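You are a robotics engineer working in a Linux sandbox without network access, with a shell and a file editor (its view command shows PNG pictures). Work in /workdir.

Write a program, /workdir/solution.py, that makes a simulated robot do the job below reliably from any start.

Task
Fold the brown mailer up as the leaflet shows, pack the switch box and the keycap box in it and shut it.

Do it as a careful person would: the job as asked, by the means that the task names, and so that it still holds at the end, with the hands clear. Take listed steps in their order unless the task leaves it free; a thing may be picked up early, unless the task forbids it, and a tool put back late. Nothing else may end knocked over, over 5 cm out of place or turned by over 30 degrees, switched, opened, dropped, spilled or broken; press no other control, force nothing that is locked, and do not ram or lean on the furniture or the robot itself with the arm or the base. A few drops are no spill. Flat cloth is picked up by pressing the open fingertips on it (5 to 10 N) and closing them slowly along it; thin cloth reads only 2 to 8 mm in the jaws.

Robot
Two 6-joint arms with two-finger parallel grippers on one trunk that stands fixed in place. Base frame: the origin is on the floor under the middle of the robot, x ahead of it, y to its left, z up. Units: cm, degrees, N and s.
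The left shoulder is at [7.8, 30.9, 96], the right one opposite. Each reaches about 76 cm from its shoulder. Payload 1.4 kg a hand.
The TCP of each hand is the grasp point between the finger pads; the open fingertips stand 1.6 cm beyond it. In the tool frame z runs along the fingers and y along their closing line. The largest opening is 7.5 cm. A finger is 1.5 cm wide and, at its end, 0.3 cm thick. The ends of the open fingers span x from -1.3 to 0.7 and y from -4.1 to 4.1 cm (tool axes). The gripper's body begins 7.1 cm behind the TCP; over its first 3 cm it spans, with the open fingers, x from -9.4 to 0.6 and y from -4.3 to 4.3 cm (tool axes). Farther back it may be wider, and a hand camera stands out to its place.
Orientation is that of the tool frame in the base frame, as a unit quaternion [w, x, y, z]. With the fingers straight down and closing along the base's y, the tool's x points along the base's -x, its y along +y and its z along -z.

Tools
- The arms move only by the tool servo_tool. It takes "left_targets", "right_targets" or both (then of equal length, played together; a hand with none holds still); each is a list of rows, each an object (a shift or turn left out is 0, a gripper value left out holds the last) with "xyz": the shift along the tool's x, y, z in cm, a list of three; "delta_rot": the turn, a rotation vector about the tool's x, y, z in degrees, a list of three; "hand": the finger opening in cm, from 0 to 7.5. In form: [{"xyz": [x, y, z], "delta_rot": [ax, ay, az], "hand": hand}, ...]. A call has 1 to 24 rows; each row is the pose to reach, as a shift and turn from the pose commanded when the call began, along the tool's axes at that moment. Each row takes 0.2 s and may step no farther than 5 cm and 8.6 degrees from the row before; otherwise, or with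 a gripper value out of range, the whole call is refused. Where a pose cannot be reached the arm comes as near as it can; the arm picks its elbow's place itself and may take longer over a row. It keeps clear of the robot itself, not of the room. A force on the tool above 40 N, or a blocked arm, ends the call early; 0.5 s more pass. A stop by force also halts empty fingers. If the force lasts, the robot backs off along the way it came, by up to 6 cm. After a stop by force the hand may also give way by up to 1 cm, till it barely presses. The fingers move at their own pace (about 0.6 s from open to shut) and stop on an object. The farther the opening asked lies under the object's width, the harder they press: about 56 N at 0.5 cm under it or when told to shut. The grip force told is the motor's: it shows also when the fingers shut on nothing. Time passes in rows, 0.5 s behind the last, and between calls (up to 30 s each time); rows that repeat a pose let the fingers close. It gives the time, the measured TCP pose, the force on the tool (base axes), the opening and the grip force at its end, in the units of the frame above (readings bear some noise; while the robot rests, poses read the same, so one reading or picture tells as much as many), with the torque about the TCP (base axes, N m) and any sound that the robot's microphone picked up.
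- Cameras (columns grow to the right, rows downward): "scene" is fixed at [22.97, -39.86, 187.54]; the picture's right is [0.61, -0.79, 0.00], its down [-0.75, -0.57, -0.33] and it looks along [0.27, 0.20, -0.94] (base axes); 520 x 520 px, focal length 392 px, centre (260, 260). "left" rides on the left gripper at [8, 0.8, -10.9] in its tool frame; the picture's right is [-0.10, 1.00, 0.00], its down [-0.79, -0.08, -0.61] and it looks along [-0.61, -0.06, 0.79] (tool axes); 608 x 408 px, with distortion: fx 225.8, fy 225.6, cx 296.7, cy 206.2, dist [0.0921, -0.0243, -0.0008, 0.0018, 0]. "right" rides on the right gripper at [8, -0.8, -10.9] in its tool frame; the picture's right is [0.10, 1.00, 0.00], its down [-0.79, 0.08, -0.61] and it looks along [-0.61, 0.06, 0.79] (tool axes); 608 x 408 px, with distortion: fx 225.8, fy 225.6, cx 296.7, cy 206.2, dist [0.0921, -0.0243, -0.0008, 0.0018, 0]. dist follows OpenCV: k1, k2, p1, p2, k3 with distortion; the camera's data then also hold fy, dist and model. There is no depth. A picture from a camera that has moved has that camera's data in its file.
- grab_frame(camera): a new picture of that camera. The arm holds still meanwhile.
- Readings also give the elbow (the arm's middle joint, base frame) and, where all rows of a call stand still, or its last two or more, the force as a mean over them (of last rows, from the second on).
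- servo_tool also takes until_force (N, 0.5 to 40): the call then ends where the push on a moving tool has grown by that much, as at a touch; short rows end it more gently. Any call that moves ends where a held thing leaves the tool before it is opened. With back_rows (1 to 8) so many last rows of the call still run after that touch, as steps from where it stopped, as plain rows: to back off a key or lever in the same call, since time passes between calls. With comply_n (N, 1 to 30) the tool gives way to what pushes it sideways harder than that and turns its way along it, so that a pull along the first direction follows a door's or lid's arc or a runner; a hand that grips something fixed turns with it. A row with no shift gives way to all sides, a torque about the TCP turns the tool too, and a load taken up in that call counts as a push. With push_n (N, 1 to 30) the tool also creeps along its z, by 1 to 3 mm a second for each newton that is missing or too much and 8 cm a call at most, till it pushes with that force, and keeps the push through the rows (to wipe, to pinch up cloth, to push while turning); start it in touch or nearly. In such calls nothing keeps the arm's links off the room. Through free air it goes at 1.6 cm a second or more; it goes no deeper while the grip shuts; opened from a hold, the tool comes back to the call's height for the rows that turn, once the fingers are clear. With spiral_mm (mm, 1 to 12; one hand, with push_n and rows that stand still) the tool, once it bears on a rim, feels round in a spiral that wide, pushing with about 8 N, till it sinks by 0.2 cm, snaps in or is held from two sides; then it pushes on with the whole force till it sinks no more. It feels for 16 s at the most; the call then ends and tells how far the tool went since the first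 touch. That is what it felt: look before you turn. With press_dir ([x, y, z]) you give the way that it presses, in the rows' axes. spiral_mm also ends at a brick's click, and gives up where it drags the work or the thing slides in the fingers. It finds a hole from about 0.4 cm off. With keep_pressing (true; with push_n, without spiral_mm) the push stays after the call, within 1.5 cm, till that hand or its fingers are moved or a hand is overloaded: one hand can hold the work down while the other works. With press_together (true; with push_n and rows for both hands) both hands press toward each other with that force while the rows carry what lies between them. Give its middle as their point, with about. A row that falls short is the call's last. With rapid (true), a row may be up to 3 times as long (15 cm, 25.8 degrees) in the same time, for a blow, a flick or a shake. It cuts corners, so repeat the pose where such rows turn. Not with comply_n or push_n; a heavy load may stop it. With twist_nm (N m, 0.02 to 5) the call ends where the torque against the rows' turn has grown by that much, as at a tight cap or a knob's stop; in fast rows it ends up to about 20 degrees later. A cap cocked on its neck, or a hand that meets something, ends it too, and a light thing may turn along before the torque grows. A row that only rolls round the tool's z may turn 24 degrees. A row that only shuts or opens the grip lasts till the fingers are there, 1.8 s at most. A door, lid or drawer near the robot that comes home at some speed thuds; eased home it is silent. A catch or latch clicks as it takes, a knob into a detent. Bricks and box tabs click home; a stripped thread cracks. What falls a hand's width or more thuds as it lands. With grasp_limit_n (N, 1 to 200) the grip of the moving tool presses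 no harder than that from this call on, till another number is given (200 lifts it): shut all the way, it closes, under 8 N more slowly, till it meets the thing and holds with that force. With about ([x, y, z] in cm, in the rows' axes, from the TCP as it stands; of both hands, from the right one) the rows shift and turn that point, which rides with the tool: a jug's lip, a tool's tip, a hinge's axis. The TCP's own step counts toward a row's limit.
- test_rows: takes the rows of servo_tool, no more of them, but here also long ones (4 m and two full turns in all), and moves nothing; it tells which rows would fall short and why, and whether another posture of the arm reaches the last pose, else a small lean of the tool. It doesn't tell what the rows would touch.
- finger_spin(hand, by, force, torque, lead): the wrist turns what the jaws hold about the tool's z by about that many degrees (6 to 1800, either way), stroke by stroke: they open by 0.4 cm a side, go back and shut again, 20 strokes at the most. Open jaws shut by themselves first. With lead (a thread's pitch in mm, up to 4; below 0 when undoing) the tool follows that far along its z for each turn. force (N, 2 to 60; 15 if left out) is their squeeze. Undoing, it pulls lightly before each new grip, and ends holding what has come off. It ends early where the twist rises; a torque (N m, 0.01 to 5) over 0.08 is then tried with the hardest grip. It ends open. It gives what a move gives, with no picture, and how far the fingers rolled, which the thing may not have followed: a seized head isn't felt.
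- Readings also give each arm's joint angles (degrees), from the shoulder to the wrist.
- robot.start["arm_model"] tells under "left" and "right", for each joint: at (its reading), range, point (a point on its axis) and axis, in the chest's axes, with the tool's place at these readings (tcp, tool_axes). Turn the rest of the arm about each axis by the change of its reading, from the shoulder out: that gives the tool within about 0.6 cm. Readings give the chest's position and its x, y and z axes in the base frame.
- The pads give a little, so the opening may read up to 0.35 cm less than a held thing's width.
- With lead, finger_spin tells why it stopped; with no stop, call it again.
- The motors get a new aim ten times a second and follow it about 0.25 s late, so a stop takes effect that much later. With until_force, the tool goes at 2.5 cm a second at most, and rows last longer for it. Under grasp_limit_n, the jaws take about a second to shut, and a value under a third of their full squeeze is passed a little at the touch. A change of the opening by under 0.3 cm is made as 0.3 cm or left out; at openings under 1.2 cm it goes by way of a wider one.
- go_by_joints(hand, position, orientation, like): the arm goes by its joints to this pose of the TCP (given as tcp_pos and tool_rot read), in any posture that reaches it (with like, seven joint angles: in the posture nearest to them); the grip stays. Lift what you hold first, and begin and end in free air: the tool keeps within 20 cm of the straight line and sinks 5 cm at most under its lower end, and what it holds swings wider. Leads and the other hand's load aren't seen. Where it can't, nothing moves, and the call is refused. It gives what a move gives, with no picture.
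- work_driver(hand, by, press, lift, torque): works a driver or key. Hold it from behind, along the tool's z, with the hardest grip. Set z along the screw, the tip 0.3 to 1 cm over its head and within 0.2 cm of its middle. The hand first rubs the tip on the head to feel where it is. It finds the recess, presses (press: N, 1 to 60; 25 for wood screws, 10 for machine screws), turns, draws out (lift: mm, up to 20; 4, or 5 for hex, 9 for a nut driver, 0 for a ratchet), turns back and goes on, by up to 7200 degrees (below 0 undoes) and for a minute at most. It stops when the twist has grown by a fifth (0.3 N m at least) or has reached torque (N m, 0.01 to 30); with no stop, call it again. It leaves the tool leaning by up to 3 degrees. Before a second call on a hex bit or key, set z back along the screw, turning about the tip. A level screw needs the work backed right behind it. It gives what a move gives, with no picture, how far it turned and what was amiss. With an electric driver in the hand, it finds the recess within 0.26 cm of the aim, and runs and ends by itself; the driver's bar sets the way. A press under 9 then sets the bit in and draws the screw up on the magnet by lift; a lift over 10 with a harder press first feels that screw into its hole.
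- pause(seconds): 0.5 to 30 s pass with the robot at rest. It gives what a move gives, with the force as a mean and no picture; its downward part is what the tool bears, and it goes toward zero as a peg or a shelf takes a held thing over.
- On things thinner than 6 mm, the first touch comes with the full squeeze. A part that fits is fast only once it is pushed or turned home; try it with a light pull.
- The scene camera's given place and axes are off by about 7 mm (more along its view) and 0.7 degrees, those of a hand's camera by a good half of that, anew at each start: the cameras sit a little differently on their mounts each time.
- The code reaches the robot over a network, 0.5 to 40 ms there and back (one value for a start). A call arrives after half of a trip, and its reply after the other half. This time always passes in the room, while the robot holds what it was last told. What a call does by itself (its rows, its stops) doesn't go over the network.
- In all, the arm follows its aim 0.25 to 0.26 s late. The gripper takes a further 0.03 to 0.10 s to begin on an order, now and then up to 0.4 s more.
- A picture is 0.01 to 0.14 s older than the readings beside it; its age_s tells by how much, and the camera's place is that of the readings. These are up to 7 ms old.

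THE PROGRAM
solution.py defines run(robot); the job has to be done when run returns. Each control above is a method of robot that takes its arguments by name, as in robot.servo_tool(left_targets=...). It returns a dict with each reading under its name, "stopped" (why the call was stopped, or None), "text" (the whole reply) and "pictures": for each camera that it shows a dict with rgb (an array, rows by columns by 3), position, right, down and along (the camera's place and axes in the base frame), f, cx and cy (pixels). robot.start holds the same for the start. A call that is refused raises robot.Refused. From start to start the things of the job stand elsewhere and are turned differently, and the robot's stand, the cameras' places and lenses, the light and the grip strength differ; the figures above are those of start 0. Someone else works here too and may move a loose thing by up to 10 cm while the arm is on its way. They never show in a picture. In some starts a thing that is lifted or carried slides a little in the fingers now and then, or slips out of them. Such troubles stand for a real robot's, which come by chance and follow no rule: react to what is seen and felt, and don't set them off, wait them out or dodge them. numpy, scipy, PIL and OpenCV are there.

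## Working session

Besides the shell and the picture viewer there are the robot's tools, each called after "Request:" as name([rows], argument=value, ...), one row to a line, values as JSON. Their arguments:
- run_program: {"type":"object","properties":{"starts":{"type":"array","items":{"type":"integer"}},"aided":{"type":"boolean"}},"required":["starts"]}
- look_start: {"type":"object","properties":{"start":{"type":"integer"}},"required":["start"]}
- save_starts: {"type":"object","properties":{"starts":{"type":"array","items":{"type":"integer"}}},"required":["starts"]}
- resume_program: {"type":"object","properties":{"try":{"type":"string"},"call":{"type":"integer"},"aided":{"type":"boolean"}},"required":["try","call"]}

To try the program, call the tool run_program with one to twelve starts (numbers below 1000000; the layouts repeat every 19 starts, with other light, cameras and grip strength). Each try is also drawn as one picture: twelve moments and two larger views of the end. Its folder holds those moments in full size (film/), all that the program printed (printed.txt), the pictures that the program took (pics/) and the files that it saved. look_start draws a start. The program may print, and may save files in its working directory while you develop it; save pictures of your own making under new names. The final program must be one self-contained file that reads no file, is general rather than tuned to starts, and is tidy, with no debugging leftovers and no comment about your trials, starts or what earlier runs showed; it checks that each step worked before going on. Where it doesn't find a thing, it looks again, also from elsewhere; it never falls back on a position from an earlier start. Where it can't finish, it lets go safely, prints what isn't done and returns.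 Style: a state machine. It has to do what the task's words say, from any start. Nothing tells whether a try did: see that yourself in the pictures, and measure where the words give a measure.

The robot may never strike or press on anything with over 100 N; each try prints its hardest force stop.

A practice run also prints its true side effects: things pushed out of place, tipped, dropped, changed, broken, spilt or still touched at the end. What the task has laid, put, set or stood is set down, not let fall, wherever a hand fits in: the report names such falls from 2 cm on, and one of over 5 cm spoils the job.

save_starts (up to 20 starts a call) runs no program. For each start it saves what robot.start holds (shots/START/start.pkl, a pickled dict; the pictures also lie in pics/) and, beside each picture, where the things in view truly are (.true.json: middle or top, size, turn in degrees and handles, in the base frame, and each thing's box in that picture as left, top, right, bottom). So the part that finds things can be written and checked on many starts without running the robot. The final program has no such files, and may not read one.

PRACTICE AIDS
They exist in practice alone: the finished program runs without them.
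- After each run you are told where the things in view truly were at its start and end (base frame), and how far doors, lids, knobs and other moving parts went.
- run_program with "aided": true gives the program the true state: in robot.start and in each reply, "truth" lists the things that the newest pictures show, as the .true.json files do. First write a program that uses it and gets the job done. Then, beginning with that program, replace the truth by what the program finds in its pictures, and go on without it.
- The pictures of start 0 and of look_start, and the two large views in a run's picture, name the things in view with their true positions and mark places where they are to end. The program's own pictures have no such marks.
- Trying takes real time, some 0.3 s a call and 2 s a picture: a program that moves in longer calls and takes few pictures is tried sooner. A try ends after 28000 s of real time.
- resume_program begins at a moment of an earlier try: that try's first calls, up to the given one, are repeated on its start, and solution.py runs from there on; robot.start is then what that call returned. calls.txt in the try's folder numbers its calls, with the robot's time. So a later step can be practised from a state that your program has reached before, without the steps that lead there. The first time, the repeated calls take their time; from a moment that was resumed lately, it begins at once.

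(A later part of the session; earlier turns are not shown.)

```bash
cd /workdir && cat src/c_vision.py src/d_hand.py
```

```text
# ---------------------------------------------------------------- pictures

FINGER = np.array([(x, y, -h) for h, far, thick in ((-0.3, -0.9, 0.4), (2.5, -2.9, 0.9), (5.2, -5.6, 1.9), (7, -9.6, 2.7), (8, -9.6, 2.7))
                   for x in (far, 0.9) for y in (-0.2, thick)])
HAND_BLOCKS = [np.array([(x, y, z) for x in xs for y in ys for z in zs], float) for xs, ys, zs in (
    ((-9.8, 1.0), (-4.9, 4.9), (-10.8, -7.6)), ((-8.5, -0.5), (-4, 4), (-25, -10.5)), ((0, 9.8), (-2.2, 2.2), (-14.5, -11)))]
WIDE = (30, 25, 20, 14, 10, 7, 5, 4, 3)       # how far edges are sought, in pixels, round by round
CELLS = np.dstack([*np.meshgrid(np.arange(100.0), np.arange(-60, 61.0), indexing="ij"), np.full((100, 121), TABLE)])


def climb(score, x, steps, halvings):
    """A local best of score, by steps along each axis that halve when none gains."""
    x, best = np.array(x, float), score(x)
    for scale in 0.5 ** np.arange(halvings + 1):
        for _ in range(12):
            value, k = max((score(x + d), k) for k, d in enumerate(scale * np.vstack([steps, -steps])))
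            if value <= best:
                break
            best, x = value, x + scale * np.vstack([steps, -steps])[k]
    return best, x


class View:
    """A hand camera's picture, undistorted and turned into colour maps, with the camera's pose."""

    def __init__(self, eye, picture, arms):
        self.eye, self.f, self.centre = eye, picture["f"], vec(picture["cx"], picture["cy"])
        self.q = eye.joints(picture)
        self.R, self.t, _ = eye.pose(self.q)
        lens = np.array([[self.f, 0, self.centre[0]], [0, picture.get("fy", self.f), self.centre[1]], [0, 0, 1]])
        plain = lens.copy()
        plain[1, 1] = self.f
        self.shape = picture["rgb"].shape[:2]
        warp = cv2.initUndistortRectifyMap(lens, np.array(picture.get("dist", np.zeros(5)), float), None, plain,
                                           self.shape[::-1], cv2.CV_32FC1)
        rgb = cv2.remap(np.float32(picture["rgb"]), *warp, cv2.INTER_LINEAR, borderMode=cv2.BORDER_REPLICATE)
        known = (warp[0] > 1) & (warp[0] < self.shape[1] - 2) & (warp[1] > 1) & (warp[1] < self.shape[0] - 2)
        self.open = known = known & ~self.robot_mask(arms)
        log = np.log(cv2.GaussianBlur(rgb, (0, 0), 0.8) + 6)
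        tint = np.dstack([log[..., 0] - log[..., 1], log[..., 1] - log[..., 2]])
        self.light = log[..., 1] - np.percentile(log[known, 1], 75)
        if eye.grey is None:
            eye.grey = self.table_tint(tint, known)
        self.red, self.yellow = np.float32(tint - eye.grey).transpose(2, 0, 1)
        self.brown = 1.7 * self.red + 2.56 * self.yellow             # 0 on the table, 1 on the card
        other = np.abs(0.83 * self.red - 0.55 * self.yellow) > 0.11 + 0.04 * np.abs(self.brown)
        boxes = cv2.morphologyEx(np.uint8(self.coloured("yellow") | self.coloured("purple")), cv2.MORPH_OPEN, np.ones((3, 3), np.uint8))
        self.known = known & ((self.light > -0.9) | (self.brown > 0.6) | other) & (cv2.dilate(boxes, np.ones((5, 5), np.uint8)) == 0)
        self.card = np.float32(np.where(other | (self.brown > 3), 0, np.clip(self.brown, 0, 1)))
        self.table = (np.abs(self.brown) < 0.4) & ~other & (self.light > -0.6)
        self.layers = np.dstack([self.card, self.light, self.known]).astype(np.float32)
        self.votes = np.clip(4 * self.card - 2.4, -1, 1) * self.known
        rows, columns = np.indices(self.shape)
        ground = self.on_plane(np.dstack([columns, rows]), TABLE)
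        self.votes[(ground[..., 0] < 33) & (self.votes > 0)] = 0         # the wooden floor is as brown as the card
        self.votes = np.float32(self.votes[::2, ::2])

    def project(self, points):
        c = (points - self.t) @ self.R
        return self.centre + self.f * c[..., :2] / np.maximum(c[..., 2:], np.maximum(0.5, 0.1 * np.abs(c[..., :2]).max(-1, keepdims=True)))

    def on_plane(self, pixels, z):
        """Where the pixels' rays meet a level plane; rays that don't, end far off."""
        rays = np.concatenate([(pixels - self.centre) / self.f, np.ones_like(pixels[..., :1])], -1) @ self.R.T
        return self.t + rays * (z - self.t[2]) / np.minimum(rays[..., 2:], -0.01)

    def sample(self, image, points):
        """The image at the points (an array of rows); 0 outside it."""
        pixels = np.float32(self.project(points))
        return cv2.remap(np.float32(image), pixels[..., 0], pixels[..., 1], cv2.INTER_LINEAR)

    def hull(self, points, mask=None):
        mask = np.zeros(self.shape, np.uint8) if mask is None else mask
        if ((points - self.t) @ self.R[:, 2]).max() > 1:
            cv2.fillConvexPoly(mask, cv2.convexHull(np.int32(np.round(8 * self.project(points)))), 1, shift=3)
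        return mask

    def robot_mask(self, arms):
        mask = np.zeros(self.shape, np.uint8)
        for arm in arms.values():
            own = arm is self.eye.arm
            tip = arm.pose()
            for part in [(FINGER + (0, arm.gap / 2, 0)) * (1, s, 1) for s in (1, -1)] + HAND_BLOCKS[:1 if own else 3]:
                self.hull(part @ tip.R.T + tip.p, mask)
        return cv2.dilate(mask, np.ones((7, 7), np.uint8)) > 0

    def table_tint(self, tint, known):
        """The colour of the bare table, taken as the greyest third of what lies around the work."""
        grid = np.dstack(np.meshgrid(np.arange(34, 72.0), np.arange(-24, 36.0), [TABLE]))
        tints = self.sample(tint, grid)[self.sample(known & (self.light > -0.6), grid) > 0.99]
        order = np.argsort(tints.sum(1))
        return np.median(tints[order[len(order) // 10:len(order) // 3]], 0)

    def coloured(self, colour):
        if colour == "yellow":
            return self.open & (self.yellow > 0.65) & (self.red < 0.35 * self.yellow) & (self.red > -0.1)
        return self.open & (self.yellow < -0.16) & (self.red > 0.04)

    def overlap(self, polygons):
        """How much more card than other things the polygons cover."""
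        mask = np.zeros(self.votes.shape, np.uint8)
        for polygon in polygons:
            cv2.fillPoly(mask, [np.int32(4 * self.project(polygon))], 1, shift=3)
        return cv2.mean(self.votes, mask)[0] * cv2.countNonZero(mask)


class Eye:
    """A hand's camera and how it truly sits on the hand."""

    def __init__(self, arm, picture):
        self.arm, self.grey, self.error = arm, None, np.zeros(6)
        p, R, _ = arm.fk(arm.q)
        self.mount = R.T @ self.axes(picture), R.T @ (picture["position"] - p)

    @staticmethod
    def axes(picture):
        return square(np.column_stack([picture["right"], picture["down"], picture["along"]]))

    def joints(self, picture):
        R = self.axes(picture) @ self.mount[0].T
        return self.arm.ik(picture["position"] - R @ self.mount[1], R, self.arm.q, -0.05)[0]

    def pose(self, q):
        """The camera's axes and place, and how they change with the joints' offsets and the mount's error."""
        p, R, J = self.arm.fk(q + self.arm.offset)
        t = p + R @ (self.mount[1] + self.error[:3])
        J[:3] += np.cross(J[3:].T, t - p).T
        return R @ exp_rot(self.error[3:]) @ self.mount[0], t, np.hstack([J, np.kron(np.eye(2), R)])


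def first_hit(R, t, eye, points):
    """How far the rays from the eye through the points go till they meet a panel."""
    origin = np.einsum("kji,kj->ki", R, eye - t)
    rays = points - eye
    rays = (rays / np.linalg.norm(rays, axis=1, keepdims=True)) @ R
    depth = -origin[:, 2:] / np.where(np.abs(rays[..., 2]) < 1e-6, 1e-6, rays[..., 2])
    hit = panel_at(origin[:, None, :2] + depth[..., None] * rays[..., :2]) == np.arange(len(R))[:, None]
    return np.where(hit & (depth > 0), depth, np.inf).min(0)


class Edges:
    """The mailer's edges as a view should show them, matched with the edges that it does show."""

    def __init__(self, mailer, view, reach):
        R, t = mailer.placed()
        facing = np.sign(np.einsum("ki,ki->k", R[:, :, 2], view.t - t))
        points = np.einsum("nij,nj->ni", R[RIM_PANEL], np.c_[RIM, MID * facing[RIM_PANEL]]) + t[RIM_PANEL]
        outward = np.einsum("nij,nj->ni", R[RIM_PANEL, :, :2], RIM_NORMAL)
        along = np.cross(R[RIM_PANEL, :, 2], outward)
        distance = np.linalg.norm(points - view.t, axis=1)
        ray = (points - view.t) / distance[:, None]
        side = np.cross(along, ray)
        length = np.linalg.norm(side, axis=1) + 1e-6
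        side *= (np.sign(np.einsum("ni,ni->n", side, outward)) / length)[:, None]
        bend = np.abs([90] + list(mailer.fold.values()) + [90])[RIM_CREASE]
        keep = (view.sample(view.known, points[None])[0] > 0) & (bend > 20)
        keep &= first_hit(R, t, view.t, points) > distance - np.where(RIM_CREASE < 0, 0.05, 0.3)
        self.weight = np.minimum(1, 0.5 * length * view.f / distance / 4)[keep]
        self.points, self.side, self.distance, self.panel = points[keep], side[keep], distance[keep], RIM_PANEL[keep]
        self.outline = np.isinf(first_hit(R, t, view.t, self.points + 0.5 * self.side))
        bulge = MID * (1.4 * side - facing[RIM_PANEL, None] * R[RIM_PANEL, :, 2])           # of a crease seen against the background
        self.points = self.points + bulge[keep] * (self.outline & (RIM_CREASE[keep] >= 0))[:, None]
        dark_cut = ((RIM_CREASE < 0) & (np.einsum("ni,ni->n", outward, ray) < -0.25))[keep]
        self.offset, self.strength, self.clear = np.zeros((3, len(self.points)))
        if keep.any():
            self.match(view, reach, dark_cut)

    def match(self, view, reach, dark_cut):
        """Find the best step in the picture across each edge, within reach pixels."""
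        steps = np.arange(-int(reach) - 3, int(reach) + 4.0)
        layers = view.sample(view.layers, self.points[:, None] + steps[:, None] * (self.side * self.distance[:, None] / view.f)[:, None])
        card, light, known = layers.transpose(2, 0, 1)
        known = (known[:, :-4] > 0.9) & (known[:, 4:] > 0.9)
        fade, drop = card[:, :-4] - card[:, 4:], light[:, :-4] - light[:, 4:]
        sharp = light[:, 1:-3] - light[:, 3:-1]
        inner = np.where(dark_cut[:, None], sharp, np.abs(sharp)) * 5 * np.minimum(card[:, :-4], card[:, 4:])
        rim = np.maximum(1.6 * fade + 0.3 * np.minimum(np.abs(drop), 1) * (fade > 0.15), dark_cut[:, None] * 2.5 * sharp * card[:, :-4])
        response = np.where(self.outline[:, None], rim, inner) * known
        steps = steps[2:-2]
        k = 1 + (np.tanh(response) * np.exp(-0.5 * (steps / reach) ** 2))[:, 1:-1].argmax(1)
        a, b, c = (response[np.arange(len(k)), k + i] for i in (-1, 0, 1))
        self.offset = steps[k] + np.clip(0.5 * (a - c) / np.minimum(a - 2 * b + c, -1e-3), -1, 1)
        self.strength, self.clear = np.clip(b, 0, 1), known[:, len(steps) // 2]

    def score(self):
        return self.weight @ (self.strength - 0.35 * self.clear)


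class Sight:
    """Finds the mailer and the boxes in the hands' pictures."""

    SPREAD = np.r_[np.radians([1, 1.2, 1.5, 2.5, 2.5, 2.5]), [0.4] * 3, np.radians([0.45] * 3)]    # of a calibration
    SWAY = np.r_[[0.12] * 3, np.radians([0.35] * 3)]                                             # of a camera's pose after it

    def __init__(self, rig):
        self.rig = rig
        self.eyes = {h: Eye(rig.arms[h], rig.robot.start["pictures"][h]) for h in HANDS}

    def view(self, hand):
        return View(self.eyes[hand], self.rig.robot.grab_frame(camera=hand)["pictures"][hand], self.rig.arms)

    def search(self, mailer, views, xs, ys, yaws):
        """The poses at which the mailer's outline covers the most card, the best first, from a grid of guesses."""
        trial = Mailer(0, 0, 0)
        trial.fold = mailer.fold
        shape = trial.polygons()

        def score(pose):
            R, t = rot(UP, pose[2]), vec(*pose[:2], 0)
            polygons = [p @ R.T + t for p in shape]
            return sum(view.overlap(polygons) for view in views)
        seeds = [max(((x, y, yaw) for x in xs for y in ys), key=score) for yaw in yaws]
        found = sorted((climb(score, seed, np.diag([2.0, 2.0, 8.0]), 2) for seed in seeds), key=lambda f: -f[0])
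        poses = []
        for _, pose in found:
            if all(np.abs(wrap(pose - other) / (2, 2, 8)).max() > 1 for other in poses):
                poses.append(pose)
        return poses

    def fit(self, mailer, views, slack, loose, reaches, sway=1.0, learn=False):
        """Draw the mailer's edges onto those seen, moving its pose, its loose creases and the cameras.

        slack is how far the pose may be off, and loose the same for creases; with learn the hands are calibrated too.
        Gives the share of the outline that was found.
        """
        creases, eyes = list(loose), list(self.eyes.values())
        own, size = 3 + len(creases), 3 + len(creases) + 6 * len(views) + 24 * learn
        spread = np.r_[slack, list(loose.values())]
        state = lambda: np.r_[mailer.pose, [mailer.fold[c] for c in creases]]
        prior = state()
        carried = np.array([[c in lineage(name) for c in creases] for name in NAMES], float).reshape(len(NAMES), -1)
        for reach in reaches:
            H, g = np.zeros((size, size)), np.zeros(size)

            def add(columns, J, error, weight):
                H[np.ix_(columns, columns)] += J.T @ (J * weight[:, None])
                g[columns] += J.T @ (weight * error)
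            add(np.arange(own), np.eye(own), prior - state(), spread ** -2.0)
            R, t = mailer.placed()
            found = seen = 0
            for i, view in enumerate(views):
                e, columns = Edges(mailer, view, reach), own + 6 * i + np.arange(6)
                pull = e.side * (view.f / e.distance)[:, None]
                J = [pull[:, 0], pull[:, 1], np.radians(np.cross(e.points - t[0], pull)[:, 2])]
                for j, crease in enumerate(creases):
                    k, (_, pivot, away, _) = NAMES.index(crease), PANELS[crease]
                    J.append(np.radians(np.cross(e.points - t[k] - R[k, :, :2] @ pivot, pull) @ R[k, :, :2] @ (away[1], -away[0]))
                             * carried[e.panel, j])
                J = np.column_stack(J + [-pull, -np.cross(e.points - view.t, pull)])
                weight = e.weight * (e.strength > 0.3) * e.strength * np.where(e.outline, 1, 0.5)
                weight /= (1 + (e.offset / (0.6 * reach)) ** 2) ** 2 * (4 + (0.4 * view.f / e.distance) ** 2)
                add(np.r_[np.arange(own), columns], J, e.offset, weight)
                found += e.weight @ (e.outline * (e.strength > 0.4) * (np.abs(e.offset) < 1 + 0.25 * view.f / e.distance))
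                seen += e.weight @ (e.outline * e.clear)
                axes, place, change = view.eye.pose(view.q)
                J = np.eye(6)
                if learn:
                    J, columns = np.hstack([J, -change]), np.r_[columns, size - 24 + 12 * eyes.index(view.eye) + np.arange(12)]
                add(columns, J, np.r_[place - view.t, log_rot(axes @ view.R.T)], (sway * self.SWAY) ** -2.0)
            if learn:
                add(np.arange(size - 24, size), np.eye(24), -np.concatenate([np.r_[eye.arm.offset, eye.error] for eye in eyes]),
                    np.tile(self.SPREAD, 2) ** -2.0)
            step = np.linalg.solve(H, g)
            mailer.pose = mailer.pose + step[:3]
            for crease, change in zip(creases, step[3:]):
                mailer.fold[crease] += change
            for view, twist in zip(views, step[own:].reshape(-1, 6)):
                view.t, view.R = view.t + twist[:3], exp_rot(twist[3:]) @ view.R
            if learn:
                for eye, change in zip(eyes, step[-24:].reshape(2, 12)):
                    eye.arm.offset, eye.error = eye.arm.offset + change[:6], eye.error + change[6:]
        self.doubt = dict(zip(["x", "y", "yaw"] + creases, np.sqrt(np.diag(np.linalg.inv(H)))))
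        return found / (seen + 10)

    def track(self, mailer, views, slack):
        """Follow the mailer from what is known of it; gives the share of its outline that was found."""
        for view in views:
            view.R, view.t, _ = view.eye.pose(view.q)
        self.fit(mailer, views, slack, {c: min(s, 8) for c, s in mailer.doubt.items()}, (16, 12, 8, 6))
        unsure = [c for c in CREASES if mailer.doubt.get(c, 0) > 8]
        for crease in unsure + [c for c in unsure if any(c in lineage(other)[1:] for other in unsure)]:
            self.scan(mailer, views, crease)
        return self.fit(mailer, views, slack, {c: min(s, 8) for c, s in mailer.doubt.items()}, (8, 6, 4, 3, 3))

    def scan(self, mailer, views, crease):
        """Try a crease at the angles that it may have, and keep the one that the pictures bear out."""
        guess, spread = mailer.fold[crease], mailer.doubt[crease]

        def score(angle):
            mailer.fold[crease] = angle
            return sum(Edges(mailer, view, 4).score() for view in views) - ((angle - guess) / spread) ** 2
        mailer.fold[crease] = max(guess + np.arange(-2.5 * spread, 2.5 * spread + 1, 4), key=score)

    def find_box(self, box, views):
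        """The box's pose from the patch of its colour that fits its shape best, or None."""
        found = [(0.72, None)]
        for view in views:
            patches = cv2.morphologyEx(np.uint8(view.coloured(box.colour)), cv2.MORPH_OPEN, np.ones((2, 2), np.uint8))
            count, labels = cv2.connectedComponents(cv2.dilate(patches, np.ones((7, 7), np.uint8)))
            for k in range(1, count):
                pixels = np.argwhere((labels == k) & (patches > 0))[:, ::-1]
                middle = view.on_plane(pixels.mean(0), box.base + box.HEIGHT / 2)
                if len(pixels) < 60 or not (22 < middle[0] < 78 and abs(middle[1]) < 58):
                    continue
                patch = cv2.fillConvexPoly(np.zeros(view.shape, np.uint8), cv2.convexHull(np.int32(pixels)), 1)
                shown = np.uint8(view.open)

                def score(pose):
                    shape = view.hull(box.corners(pose))
                    union = cv2.countNonZero((shape | patch) & shown) + 0.15 * cv2.countNonZero(shape & ~shown)
                    return cv2.countNonZero(shape & patch & shown) / union
                seed = max((vec(*middle[:2], yaw) for yaw in range(0, 180, 20)), key=score)
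                found.append(climb(score, seed, np.diag([1.0, 1.0, 10.0]), 3))
        return max(found, key=lambda f: f[0])[1]

    def bare_table(self, views):
        """A map of the cells where the pictures show the table top."""
        votes = sum(view.sample(view.open * (view.table - 0.6 * ~view.table), CELLS) for view in views)
        return votes > 0.3


# ---------------------------------------------------------------- hands at work on the mailer

U, V = vec(1, 0, 0), vec(0, 1, 0)


class Setback(Exception):
    """A step didn't work; the hands are to let go and take stock."""


def polar(deg):
    return np.cos(np.radians(deg)), np.sin(np.radians(deg))


def slant(inward, forward):
    """Tool axes with the jaws closing across v, the fingers swung toward the mailer's middle and toward its lid."""
    return rot(U, -inward) @ lean(0, forward, 0)


def crosswise(inward):
    """Tool axes with the jaws closing along u and the fingers swung toward the mailer's middle."""
    return lean(-90, inward, -90)


def by_finger(p, R, gap, finger, force=(0, 0, 0)):
    """The aim that puts the pad of one finger (+1 or -1 along the tool's y) at p."""
    return Aim(np.asarray(p) - finger * gap / 2 * R[:, 1], R, gap, force)


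def backed(aim, distance):
    return Aim(aim.p - distance * aim.R[:, 2], aim.R, aim.grip)


def gripping(aim, grip, rows=4):
    """Rows that stand still while the jaws move."""
    return [Aim(aim.p, aim.R, grip, aim.force)] * rows


class Hand:
    """One hand, with aims in the mailer's frame as seen from its own side: for the right hand v is mirrored."""

    def __init__(self, name, rig, mailer):
        self.name, self.rig, self.arm, self.mailer = name, rig, rig.arms[name], mailer
        self.sign = 1 if name == "left" else -1
        self.mirror = np.diag([1.0, self.sign, 1.0])
        self.latched = False             # whether the side wall on this hand's side is locked
        self.holding = False             # whether the hand has stayed on the mailer
        self.box = None                  # the box that it has gripped

    def mirrored(self, aim):
        m = self.mirror
        return Aim(m @ aim.p, m @ aim.R @ m, aim.grip, m @ aim.force)

    def world(self, aim):
        (R, t), aim = self.mailer.place(), self.mirrored(aim)
        return Aim(R @ aim.p + t, R @ aim.R, aim.grip, R @ aim.force)

    def local(self, aim):
        R, t = self.mailer.place()
        return self.mirrored(Aim(R.T @ (aim.p - t), R.T @ aim.R, aim.grip, R.T @ aim.force))

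    def here(self):
        return self.local(self.arm.goal)

    def travel(self, *aims, speed=18.0, settle=False):
        """Move through aims given in the base frame."""
        self.rig.move({self.name: list(aims)}, speed)
        if settle:
            self.rig.settle([self.name])

    def go(self, *aims, **options):
        self.travel(*map(self.world, aims), **options)

    def knead(self, *aims, **options):
        """Like go, for moves in which the card may give way in the jaws."""
        for _ in range(3):
            try:
                return self.go(*aims, **options)
            except Slipped:
                aims = aims[-1:] * 3

    def push(self, *aims, speed=4.0, tries=1):
        """Move against resistance, and push harder where the hand falls short."""
        self.knead(*aims, speed=speed)
        for _ in range(tries):
            if np.linalg.norm(self.arm.miss()) > 0.25:
                self.arm.strain(6)
                self.knead(aims[-1])

    def relax(self):
        self.arm.effort = np.zeros(6)

    def crease(self, name):
        return name if name in PANELS else name + ("+" if self.sign > 0 else "-")

    def angle(self, name):
        return self.mailer.fold[self.crease(name)]

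    def expect(self, doubt, **fold):
        """Note the angles that creases should have now, give or take doubt."""
        for name, angle in fold.items():
            self.mailer.fold[self.crease(name)], self.mailer.doubt[self.crease(name)] = angle, doubt
            if not doubt:
                del self.mailer.doubt[self.crease(name)]

    def on(self, panel, u, v, w=0.0, **fold):
        """Where a point of the flat blank gets to, with some creases at other angles than now."""
        R, t = self.mailer.frames(**{self.crease(name): angle for name, angle in fold.items()})[self.crease(panel)]
        return self.mirror @ (R @ self.mirror @ vec(u, v, w) + t)

    def natural(self, p):
        """The tool axes that come easiest to the arm at a point on the table."""
        x, y = p[0] - 8, p[1] - 31 * self.sign
        toward = np.degrees(np.arctan2(y, x))
        return lean(toward, np.interp(np.hypot(x, y), [36, 44, 66], [0, 8, 54]), toward)

    def reaches(self, aim):
        """Whether the arm gets to an aim in the base frame with room to spare in its joints."""
        return self.arm.ik(aim.p, aim.R, self.arm.q, np.radians(10))[1] < 0.3
```

```bash
cd /workdir && sed -n 1,430p src/e_job.py
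```

```text
# ---------------------------------------------------------------- the job

PARK = Aim((33, 35, 96), lean(0, 10, 0), 7.5)
EAR_IN = 62          # an ear that is folded in this far gives way to the side wall
TURN = 43            # the mailer's heading while a hand reaches round its walls


def footprint(polygons, mask=None):
    """The cells of the table map that the polygons cover."""
    mask = np.zeros(CELLS.shape[:2], np.uint8) if mask is None else mask
    for polygon in polygons:
        cv2.fillPoly(mask, [np.int32(8 * (polygon[:, :2] - CELLS[0, 0, :2])[:, ::-1])], 1, shift=3)
    return mask


class Job:
    """The state machine: each state does one step, and what is seen after it decides on the next."""

    TRIES = {"survey": 5, "calibrate": 4, "clear_table": 8, "place": 10, "pack": 8, "recover": 20}
    WORKED = {"lift_front": ("front", "front_ear"), "fold_front": ("front",), "fold_back": ("back", "back_ear"),
              "fold_ears": ("front_ear", "back_ear"), "fold_side": ("outer", "top", "inner", "front_ear", "back_ear"),
              "bend_flap": ("flap",), "set_flap": ("flap",), "bend_wing": ("wing",), "squash_wing": ("wing",), "shut": ("lid", "flap")}

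    def __init__(self, robot):
        self.robot, self.rig = robot, Rig(robot)
        self.sight, self.mailer = Sight(self.rig), Mailer(45, 0, 0)
        self.left, self.right = self.hands = [Hand(name, self.rig, self.mailer) for name in HANDS]
        self.boxes = [Box("switch box", 9.0, 4.6, "yellow"), Box("keycap box", 8.5, 4.0, "purple")]
        self.views, self.free, self.spot = [], None, None
        self.cleared, self.flap_set, self.tries = False, False, {}
        self.state = ("survey",)

    def other(self, hand):
        return self.right if hand is self.left else self.left

    # ------------------------------------------------------------ looking

    def look(self, *hands, slack=(1.0, 1.0, 3.0)):
        """Update the mailer from these hands' pictures; gives how far it lay from where it was thought to be."""
        mailer, views = self.mailer, [self.sight.view(hand.name) for hand in hands]
        before, fold = mailer.pose.copy(), dict(mailer.fold)
        best = self.sight.track(mailer, views, slack), mailer.pose, mailer.fold, self.sight.doubt
        if best[0] < 0.65:
            mailer.fold = fold
            grid = (centre + np.arange(-reach, reach + 1, reach / 2) for centre, reach in zip(before, (10, 10, 36)))
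            for mailer.pose in self.sight.search(mailer, views, *grid)[:3]:
                mailer.fold = dict(fold)
                found = self.sight.track(mailer, views, (3, 3, 8)), mailer.pose, mailer.fold, self.sight.doubt
                best = max(best, found, key=lambda b: b[0])
        if best[0] < 0.5:
            mailer.pose, mailer.fold = before, fold
            raise Setback("the mailer isn't to be seen")
        _, mailer.pose, mailer.fold, doubt = best
        mailer.doubt = {c: min(old, 5) if doubt[c] < 4 else old for c, old in mailer.doubt.items()}
        self.views = views
        return np.abs((mailer.pose - before) / (1, 1, 4)).max()

    def approach(self, hand, *path):
        """Take a free hand along a path, and look from its end till the mailer is where it is thought to be."""
        for _ in range(3):
            hand.go(*path)
            self.rig.anchor(hand.name)
            path = path[-1:]
            if self.look(hand) < 1.5:
                return
        raise Setback("the mailer doesn't stay where it was seen")

    def park(self, *hands):
        self.rig.move({hand.name: hand.mirrored(PARK) for hand in hands})

    def leave(self, hand):
        """Let go of the mailer and draw the hand back along its fingers."""
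        if hand.holding:
            here, hand.holding = hand.here(), False
            here = here.shifted(0, 0 if hand.arm.gap < 0.08 else min(hand.arm.gap + 2.3, 7.5))
            hand.relax()
            hand.knead(here, here, here, backed(here, 1), backed(here, 10), speed=12)

    def overlook(self, tries):
        """Take both hands to where their cameras see the whole work place, a little elsewhere at each try."""
        spot = Aim((33 + 3 * (tries % 2 == 0), (17, 28, 13)[(tries - 1) % 3], 103), lean(0, 18 + 3 * ((tries - 1) % 4), 0), 7.5)
        self.rig.move({hand.name: hand.mirrored(spot) for hand in self.hands})

    def survey(self):
        """Find the flat blank."""
        self.overlook(self.tries[self.state])
        self.views = [self.sight.view(name) for name in HANDS]
        for pose in self.sight.search(self.mailer, self.views, range(34, 62, 7), range(-28, 29, 7), range(-180, 180, 24))[:3]:
            self.mailer.pose = pose
            for view in self.views:
                view.R, view.t, _ = view.eye.pose(view.q)
            if self.sight.fit(self.mailer, self.views, (5, 5, 10), {}, WIDE, sway=8) > 0.75:
                return ("calibrate",)
        return ("survey",)

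    def calibrate(self):
        """Learn where the hands and their cameras truly are, from pictures of the blank in several postures."""
        for hand in self.hands:
            self.park(self.other(hand))
            middle = vec(np.clip(self.mailer.pose[0] + 2, 44, 49), np.clip(hand.sign * self.mailer.pose[1], 0, 12), TABLE)
            for R in (slant(-14, 22), slant(4, 44), slant(42, 8), lean(-90, 36, -85), lean(-20, 14, -40), lean(0, 25, 28)):
                camera = middle - 33 * R @ vec(-0.34, 0, 0.94)
                camera[0] = max(camera[0], 23)
                hand.travel(hand.mirrored(Aim(camera + R @ vec(-8, 0, 12.3), R, 7.5)))
                self.views.append(self.sight.view(hand.name))
                if self.sight.fit(self.mailer, self.views[-1:], (0.01, 0.01, 0.01), {}, WIDE, sway=12) < 0.6:
                    self.views.pop()
                    break
        self.park(*self.hands)
        found = self.sight.fit(self.mailer, self.views, (2, 2, 4), {}, (4, 3, 3, 2), learn=True)
        sway = max(np.linalg.norm(view.eye.pose(view.q)[1] - view.t) for view in self.views)
        for hand in self.hands:
            hand.arm.resync()
        if len(self.views) < 14 or found < 0.7 or sway > 0.8:
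            return ("survey",)
        self.choose_spot()
        return ("clear_table",)

    def choose_spot(self):
        """Map the free table, and choose where the mailer is folded."""
        for box in self.boxes:
            box.pose = self.sight.find_box(box, self.views)
        taken = footprint(self.mailer.polygons() + [box.corners(box.pose)[:4] for box in self.boxes if box.pose is not None])
        free = np.uint8(self.sight.bare_table(self.views)) | cv2.dilate(taken, np.ones((7, 7), np.uint8))
        self.free = cv2.morphologyEx(free, cv2.MORPH_CLOSE, np.ones((5, 5), np.uint8))
        ys = CELLS[0, :, 1]
        blocked = ys[self.free[38:60].mean(0) < 0.6]
        right, left = max(blocked[blocked < -15], default=-60), min(blocked[blocked > 15], default=60)
        self.free[:, (ys <= right) | (ys >= left)] = 0
        self.spot = vec(46, min(max(0, right + 29), max(left - 32, (left + right) / 2)))
        self.views = []

    # ------------------------------------------------------------ the boxes

    def find_box(self, box, hand):
        """Look for a box from above, first where it was last seen."""
        last = [] if box.pose is None else [(box.pose[0] - 6, hand.sign * box.pose[1], 92), (box.pose[0] - 9, hand.sign * box.pose[1], 101)]
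        for x, y, z in last + [(36, 26, 101), (36, 8, 101), (46, 20, 101), (38, 40, 101), (40, -4, 101)]:
            p = vec(min(x, 48), hand.sign * y, z)
            hand.travel(Aim(p, hand.natural(p + (z - TABLE) / 3 * U), 7.5))
            pose = self.sight.find_box(box, [self.sight.view(hand.name)])
            if pose is not None:
                box.pose = pose
                return True
        return False

    @staticmethod
    def box_grip(box, pose, lift=0.0, grip=None, forward=22):
        """The aim, in the base frame, of a hand that holds the box at pose."""
        return Aim((*pose[:2], box.base + 0.85 + lift), lean(pose[2], forward, pose[2]), grip)

    def handy(self, hand, pose):
        """The pose with its heading turned, if need be, to the end that suits the hand's wrist."""
        toward = np.degrees(np.arctan2(pose[1] - 30 * hand.sign, pose[0] - 6))
        return vec(*pose[:2], toward + (pose[2] - toward + 90) % 180 - 90)

    def pick(self, box, hand):
        """Grip a box across its width and lift it clear of the table."""
        if not self.find_box(box, hand):
            raise Setback(f"the {box.name} isn't to be seen")
        for _ in range(3):
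            box.pose = self.handy(hand, box.pose)
            hand.travel(self.box_grip(box, box.pose, 10, 7.5), self.box_grip(box, box.pose, 6, 7.5, 12))
            self.rig.anchor(hand.name)
            before, pose = box.pose, self.sight.find_box(box, [self.sight.view(hand.name)])
            if pose is None:
                raise Setback(f"the {box.name} is gone from under the hand")
            box.pose = vec(*pose[:2], before[2] + (pose[2] - before[2] + 90) % 180 - 90)
            if np.abs((box.pose - before) / (1, 1, 10)).max() < 1.5:
                break
        else:
            raise Setback(f"the {box.name} doesn't stay where it was seen")
        hand.travel(self.box_grip(box, box.pose, 2.5, box.width + 2), settle=True)
        low = self.box_grip(box, box.pose)
        hand.travel(low, speed=6, settle=True)
        hand.box = box
        self.rig.move({hand.name: gripping(low, 0, 6)}, grasp_limit_n=20)
        hand.travel(low.shifted(1.0 * UP), speed=5)
        self.check_box(box, hand)

    def check_box(self, box, hand):
        if not box.fits(hand.arm.gap):
            raise Setback(f"the {box.name} isn't in the jaws")

    def set_down(self, box, hand, low):
        """Lower the box till the hand is at low, and let go."""
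        hand.travel(low.shifted(1.5 * UP), speed=6, settle=True)
        self.check_box(box, hand)
        hand.travel(low, speed=2, settle=True)
        if hand.arm.miss()[2] < -1:
            raise Setback(f"the {box.name} rests on something")
        self.rig.move({hand.name: gripping(low, box.width + 0.7, 4)}, grasp_limit_n=200)
        hand.box = None
        hand.travel(low.shifted(3 * UP), low.shifted(8 * UP), speed=10)

    def room(self, box):
        """For each cell of the table, how far it is from all that the folding sweeps and from other things."""
        trial, mask = Mailer(0, 0, 0), np.zeros_like(self.free)
        stops = np.array([self.mailer.pose, self.swung(), (*self.spot, -5), (*self.spot, TURN)])
        for a, b in zip(stops, stops[1:]):
            for trial.pose in np.linspace(a, b, 25):
                footprint(trial.polygons(), mask)
        footprint([np.array([(-4, -26), (4, -26), (4, 26), (-4, 26)]) + self.spot], mask)
        footprint([other.corners(other.pose)[:4] for other in self.boxes if other is not box and other.pose is not None], mask)
        return cv2.distanceTransform(1 - mask, cv2.DIST_L2, 5), cv2.distanceTransform(self.free, cv2.DIST_L2, 5)

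    def clear_table(self):
        """Move a box out of the way of the folding, if one is in it."""
        for box, hand in zip(self.boxes, self.hands):
            if box.pose is None and not self.find_box(box, hand):
                raise Setback(f"the {box.name} isn't to be seen")
            swept, free = self.room(box)

            def margin(pose, distances):
                rim = np.linspace(box.corners(pose)[:4], np.roll(box.corners(pose)[:4], 1, 0), 5)[..., :2] - CELLS[0, 0, :2]
                return cv2.remap(distances, np.float32(rim[..., 1]), np.float32(rim[..., 0]), cv2.INTER_LINEAR).min()
            if margin(box.pose, swept) > 0.8:
                continue
            start = self.handy(hand, box.pose)
            poses = [vec(x, hand.sign * y, start[2] + turn) for x in np.arange(34, 66, 1.5) for y in np.arange(8, 46, 1.5)
                     for turn in range(-90, 91, 30)]
            poses.sort(key=lambda pose: -min(margin(pose, swept), margin(pose, free) - 0.5, 2.5)
                       + 0.02 * np.linalg.norm((pose - start) / (1, 1, 10)))
            goal = next(pose for pose in poses if hand.reaches(self.box_grip(box, pose, 7, forward=14)))
            self.pick(box, hand)
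            goal[2] = box.pose[2] + (goal[2] - box.pose[2] + 90) % 180 - 90
            if not hand.reaches(self.box_grip(box, goal, 7, forward=14)):
                goal[2] -= 180 * np.sign(goal[2] - box.pose[2])
            height = 1.0 if min(margin(pose, free) for pose in np.linspace(box.pose, goal, 12)) > 0.5 else 5.5
            hand.travel(self.box_grip(box, box.pose, height), self.box_grip(box, goal, height), speed=12)
            self.set_down(box, hand, self.box_grip(box, goal, -0.1))
            box.pose = goal
            self.park(hand)
        self.cleared = True

    # ------------------------------------------------------------ placing the blank

    def nudge(self, corners, goal):
        """Slide the blank to goal with fingertips in the corners between its ears and its side panels.

        corners gives for each hand the signs of its corner's u and v.
        """
        mailer, hands = self.mailer, list(corners)

        def aims(gap, height, down=0.0):
            result, (turned, t) = {}, mailer.place()
            for hand, signs in corners.items():
                signs = vec(*signs, 0)
                p = turned @ (signs * (5.2, 13.3, 0)) + t
                R = hand.natural(p)
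                size = np.abs(turned.T @ R[:, :2]) @ (0.6, 0.35)
                result[hand.name] = Aim(p + turned @ (signs * (size + gap)) + (height + size[2]) * UP, R, 0, -down * UP)
            return result
        for _ in range(3):
            self.rig.move(aims(0.8, 10))
            for hand in hands:
                self.rig.anchor(hand.name)
            if self.look(*hands) < 1.5:
                break
        self.rig.move(aims(0.8, 1.2))
        self.rig.settle([hand.name for hand in hands])
        path = [aims(0.8, 0.1, 2)]
        self.rig.move(path[0], 2)
        for mailer.pose in np.linspace(mailer.pose, goal, 9):
            path.append(aims(0.05, 0.1, 2))
            for name, aim in path[-1].items():
                aim.force += 2 * unit(aim.p - path[-2][name].p + 1e-6 * UP)
        self.rig.move({name: [step[name] for step in path[1:]] for name in path[0]}, 5)
        self.rig.move({name: [aims(0.6, 0.3)[name], aims(1, 10)[name]] for name in path[0]})
        self.look(*hands, slack=(2, 2, 6))

    def swung(self):
        """The pose of a blank that lies crosswise, once a fingertip has swung it round; else its pose as it is."""
        pose = self.mailer.pose
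        pose[2] = wrap(pose[2])
        if abs(pose[2]) < 42:
            return pose
        yaw, pivot = np.sign(pose[2]) * max(abs(pose[2]) - 55, 28), vec(5, -10.8 * np.sign(pose[2]), 0)
        return vec(*pose[:2] + ((rot(UP, pose[2]) - rot(UP, yaw)) @ pivot)[:2], yaw)

    def place(self):
        """Bring the blank toward its spot: swing it round with one hand, or slide it between both."""
        pose, goal = self.mailer.pose, self.swung()
        if goal is not pose:
            corner = pose[1] + (rot(UP, pose[2]) @ (-5.2, 13.3 * np.sign(pose[2]), 0))[1]
            hand = self.left if corner + 10 * np.sign(pose[2]) > 0 else self.right
            self.park(self.other(hand))
            return self.nudge({hand: (-1, np.sign(pose[2]))}, goal)
        goal = vec(*self.spot, -5)
        turn = np.radians(goal[2] - pose[2])
        du, dv, _ = rot(UP, -(goal[2] + pose[2]) / 2) @ (goal - pose) + 4.5 * turn * V

        def least_push(ends):
            twist = (144 * turn - (5.2 * ends[int(dv > 0)] - 4.5) * dv) / 26.6
            return min(ends[0] * (twist - du / 2), -ends[1] * (twist + du / 2))
        ends = max(((1, 1), (1, -1), (-1, 1), (-1, -1)), key=least_push)
        self.nudge({hand: (end, hand.sign) for hand, end in zip(self.hands, ends)}, goal)

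    # ------------------------------------------------------------ the front and back walls

    def hold_floor(self, hand, u):
        spot = Aim((u, 4, 0.45), slant(np.interp(hand.sign * self.mailer.pose[2], [-45, 0], [8, 20]), 14 + abs(self.mailer.pose[2]) / 3), 0)
        self.approach(hand, spot.shifted(12 * UP, 0))
        hand.go(spot.shifted(1.5 * UP), settle=True)
        hand.holding = True
        hand.go(spot, spot.shifted(0, force=-12 * UP), speed=2)

    def peel(self, hand, wall, top):
        """Bend an ear up off the table by pressing a fingertip against its end and lifting."""
        u = 7.3 if wall == "back" else -7.3

        def edge(angle, out=0.0, z=0.0, inward=0.0, lift=0.0, down=0.0):
            c, s = polar(angle)
            p = (u, 8.5 + (4.8 + out) * c + MID * s, MID + (4.8 + out) * s - MID * c + z)
            return by_finger(p, slant(8, 5), 4.5, 1, (0, -inward * c - lift * s, lift * c - inward * s - down))
        self.approach(hand, edge(0, 1, 9))
        hand.go(edge(0, 0.8, 1.2), settle=True)
        hand.go(edge(0, 0.8), edge(0, 0.8, down=1.5), speed=2)
        hand.go(edge(0, inward=1, down=1.5), edge(0, inward=4, down=1.5), speed=1.5)
        hand.go(*(edge(angle, inward=4, lift=min(angle / 15, 1.2)) for angle in (0, 5, 10, 20, 30, 40, 50, top)), speed=4)
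        hand.go(edge(top), edge(top, 2, 2), speed=8)
        hand.expect(14, **{wall + "_ear": 24})

    def take_ear(self, hand, wall, u, R, top):
        """Get a finger under an ear, which is peeled up first if it lies flat."""
        under = by_finger((u, 11.2, 0.75), R, 3.3, 1)
        for _ in range(3):
            if hand.angle(wall + "_ear") < 17:
                self.peel(hand, wall, top)
            self.approach(hand, under.shifted(vec(0, 4, 6), 3.3))
            if hand.angle(wall + "_ear") >= 17:
                hand.go(under.shifted(vec(0, 3.5, 0.2)), settle=True)
                hand.go(under, speed=5)
                return
        raise Setback(f"the {wall} ear stays flat")

    def check_pinch(self, hand, what, least=0.1, most=0.45):
        if not least < hand.arm.gap < most:
            raise Setback(f"the jaws read {hand.arm.gap:.2f} cm at {what}")

    def lift_front(self):
        """Bend the front wall up off the table by its ear."""
        hand = self.left

        def ear(angle, grip=0):
            return Aim(hand.on("front_ear", -7.4, 10.7, MID, front_ear=42, front=angle), rot(V, angle) @ slant(48, 42), grip)
        self.hold_floor(self.right, -3)
        self.take_ear(hand, "front", -7.4, slant(46, 40), 60)
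        hand.go(*gripping(ear(0), 0, 5))
        self.check_pinch(hand, "the front ear")
        hand.go(*(ear(angle).shifted(0, 0, -min(angle / 15, 2) * UP) for angle in (15, 30, 45, 58, 68)), speed=4)
        hand.go(ear(50), *gripping(ear(33), 0, 1), *gripping(ear(33), 3, 3), backed(ear(33, 3), 6), speed=8)
        hand.expect(12, front=27, front_ear=24)
        self.leave(self.right)
        self.park(self.right)
        self.look(hand)

    @staticmethod
    def front_grip(angle, grip=0, down=0.0, r=2.2, aside=False):
        """A pinch on the front wall, r from its crease; aside leaves room for the other hand."""
        (c, s), (v, r, inward) = polar(angle), (4.5, max(r, 3), 42) if aside else (3, r, 28)
        return Aim((-5.15 - r * c, v, MID + r * s), rot(V, max(angle, 45) - 90) @ crosswise(inward), grip, -down * UP)

    def hold_front(self, hand, aside=False):
        """Pinch the front wall, coming down along it from its edge."""
        def at(angle, grip=0, r=2.2):
            return self.front_grip(angle, grip, r=r, aside=aside)
        self.approach(hand, at(hand.angle("front"), r=7.5).shifted(vec(0, 3, 5), 4.5))
        angle = hand.angle("front")
        hand.go(at(angle, 4.5, 7.3), settle=True)
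        hand.holding = True
        hand.go(at(angle + 2, 4.5, 5), at(max(angle, 40), 2.6, 3.6), at(max(angle, 45), 1.8), *gripping(at(max(angle, 45)), 0), speed=6)
        self.check_pinch(hand, "the front wall")

    def carry(self, hand, yaw, aim):
        """Slide the mailer, held with the hand at aim, to its spot and to a heading."""
        path, start = [], self.mailer.pose.copy()
        for self.mailer.pose in np.linspace(start, (*self.spot, yaw), 2 + int(abs(yaw - start[2]) / 12))[1:]:
            path.append(hand.world(aim))
        hand.travel(*path, speed=8, settle=True)

    def fold_front(self):
        """Turn the mailer by its front wall, and bend the wall well over so that it stays up."""
        hand = self.left
        self.hold_front(hand)
        hand.go(self.front_grip(60, down=2), self.front_grip(75, down=2), speed=5)
        self.carry(hand, TURN, self.front_grip(60))
        hand.go(*(self.front_grip(angle, down=3) for angle in (75, 100, 120, 135, 146)), speed=4)
        self.robot.pause(seconds=14)
        hand.go(self.front_grip(120, down=2), self.front_grip(88, down=1), speed=4)
        self.leave(hand)
        hand.expect(8, front=85, front_ear=0)
        self.approach(hand, Aim((0, 17, 13), slant(20, 5), 4.5))

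    def fold_back(self):
        """Swing the back wall and the lid up by the back ear."""
        hand = self.left

        def ear(angle, grip=0, down=0.0):
            bend = np.interp(angle, [0, 45, 80, 120, 150], [55, 22, 0, -15, -28])
            return Aim(hand.on("back_ear", 8.6, 11.3, MID, back_ear=bend, back=angle),
                       rot(V, -angle) @ slant(90 - bend, -32), grip, -down * UP)
        self.hold_floor(self.right, 1.5)
        self.take_ear(hand, "back", 8.6, slant(42, -20), 65)
        hand.go(ear(0, 2.5), *gripping(ear(0), 0), speed=5)
        self.check_pinch(hand, "the back ear")
        self.leave(self.right)
        self.park(self.right)
        path, yaw = [], self.mailer.pose[2]
        for angle in (*range(10, 151, 10), 154):
            self.mailer.pose[2] = np.interp(angle, [10, 60], [yaw, 15])
            path.append(hand.world(ear(angle, down=np.interp(angle, [0, 30, 100, 150], [0, 3, 3, 5]))))
        hand.travel(*path, speed=4)
        self.robot.pause(seconds=14)
        hand.go(ear(130, down=4), ear(105, down=3), ear(85, down=2), speed=5)
        hand.go(*gripping(ear(85), 3, 3), backed(ear(85, 3), 7))
        hand.expect(10, back=85, back_ear=-4)
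        hand.expect(5, lid=3)
        hand.expect(9, wing=0)
        self.approach(hand, Aim((1, 19, 15), slant(38, 8), 7.5))

    # ------------------------------------------------------------ the ears and the side walls

    def push_ear(self, hand, wall):
        """Push an ear in, far past square, so that it springs back to about square."""
        name, sign = wall + "_ear", 1 if wall == "back" else -1
        inward, forward = {"back": ((54, 54, 53, 44, 21, 8), (17, 22, 29, 37, 44, 50)),
                           "front": ((10, 10, 20, 25, 30, 30), (42, 40, 35, 30, 25, 18))}[wall]
```

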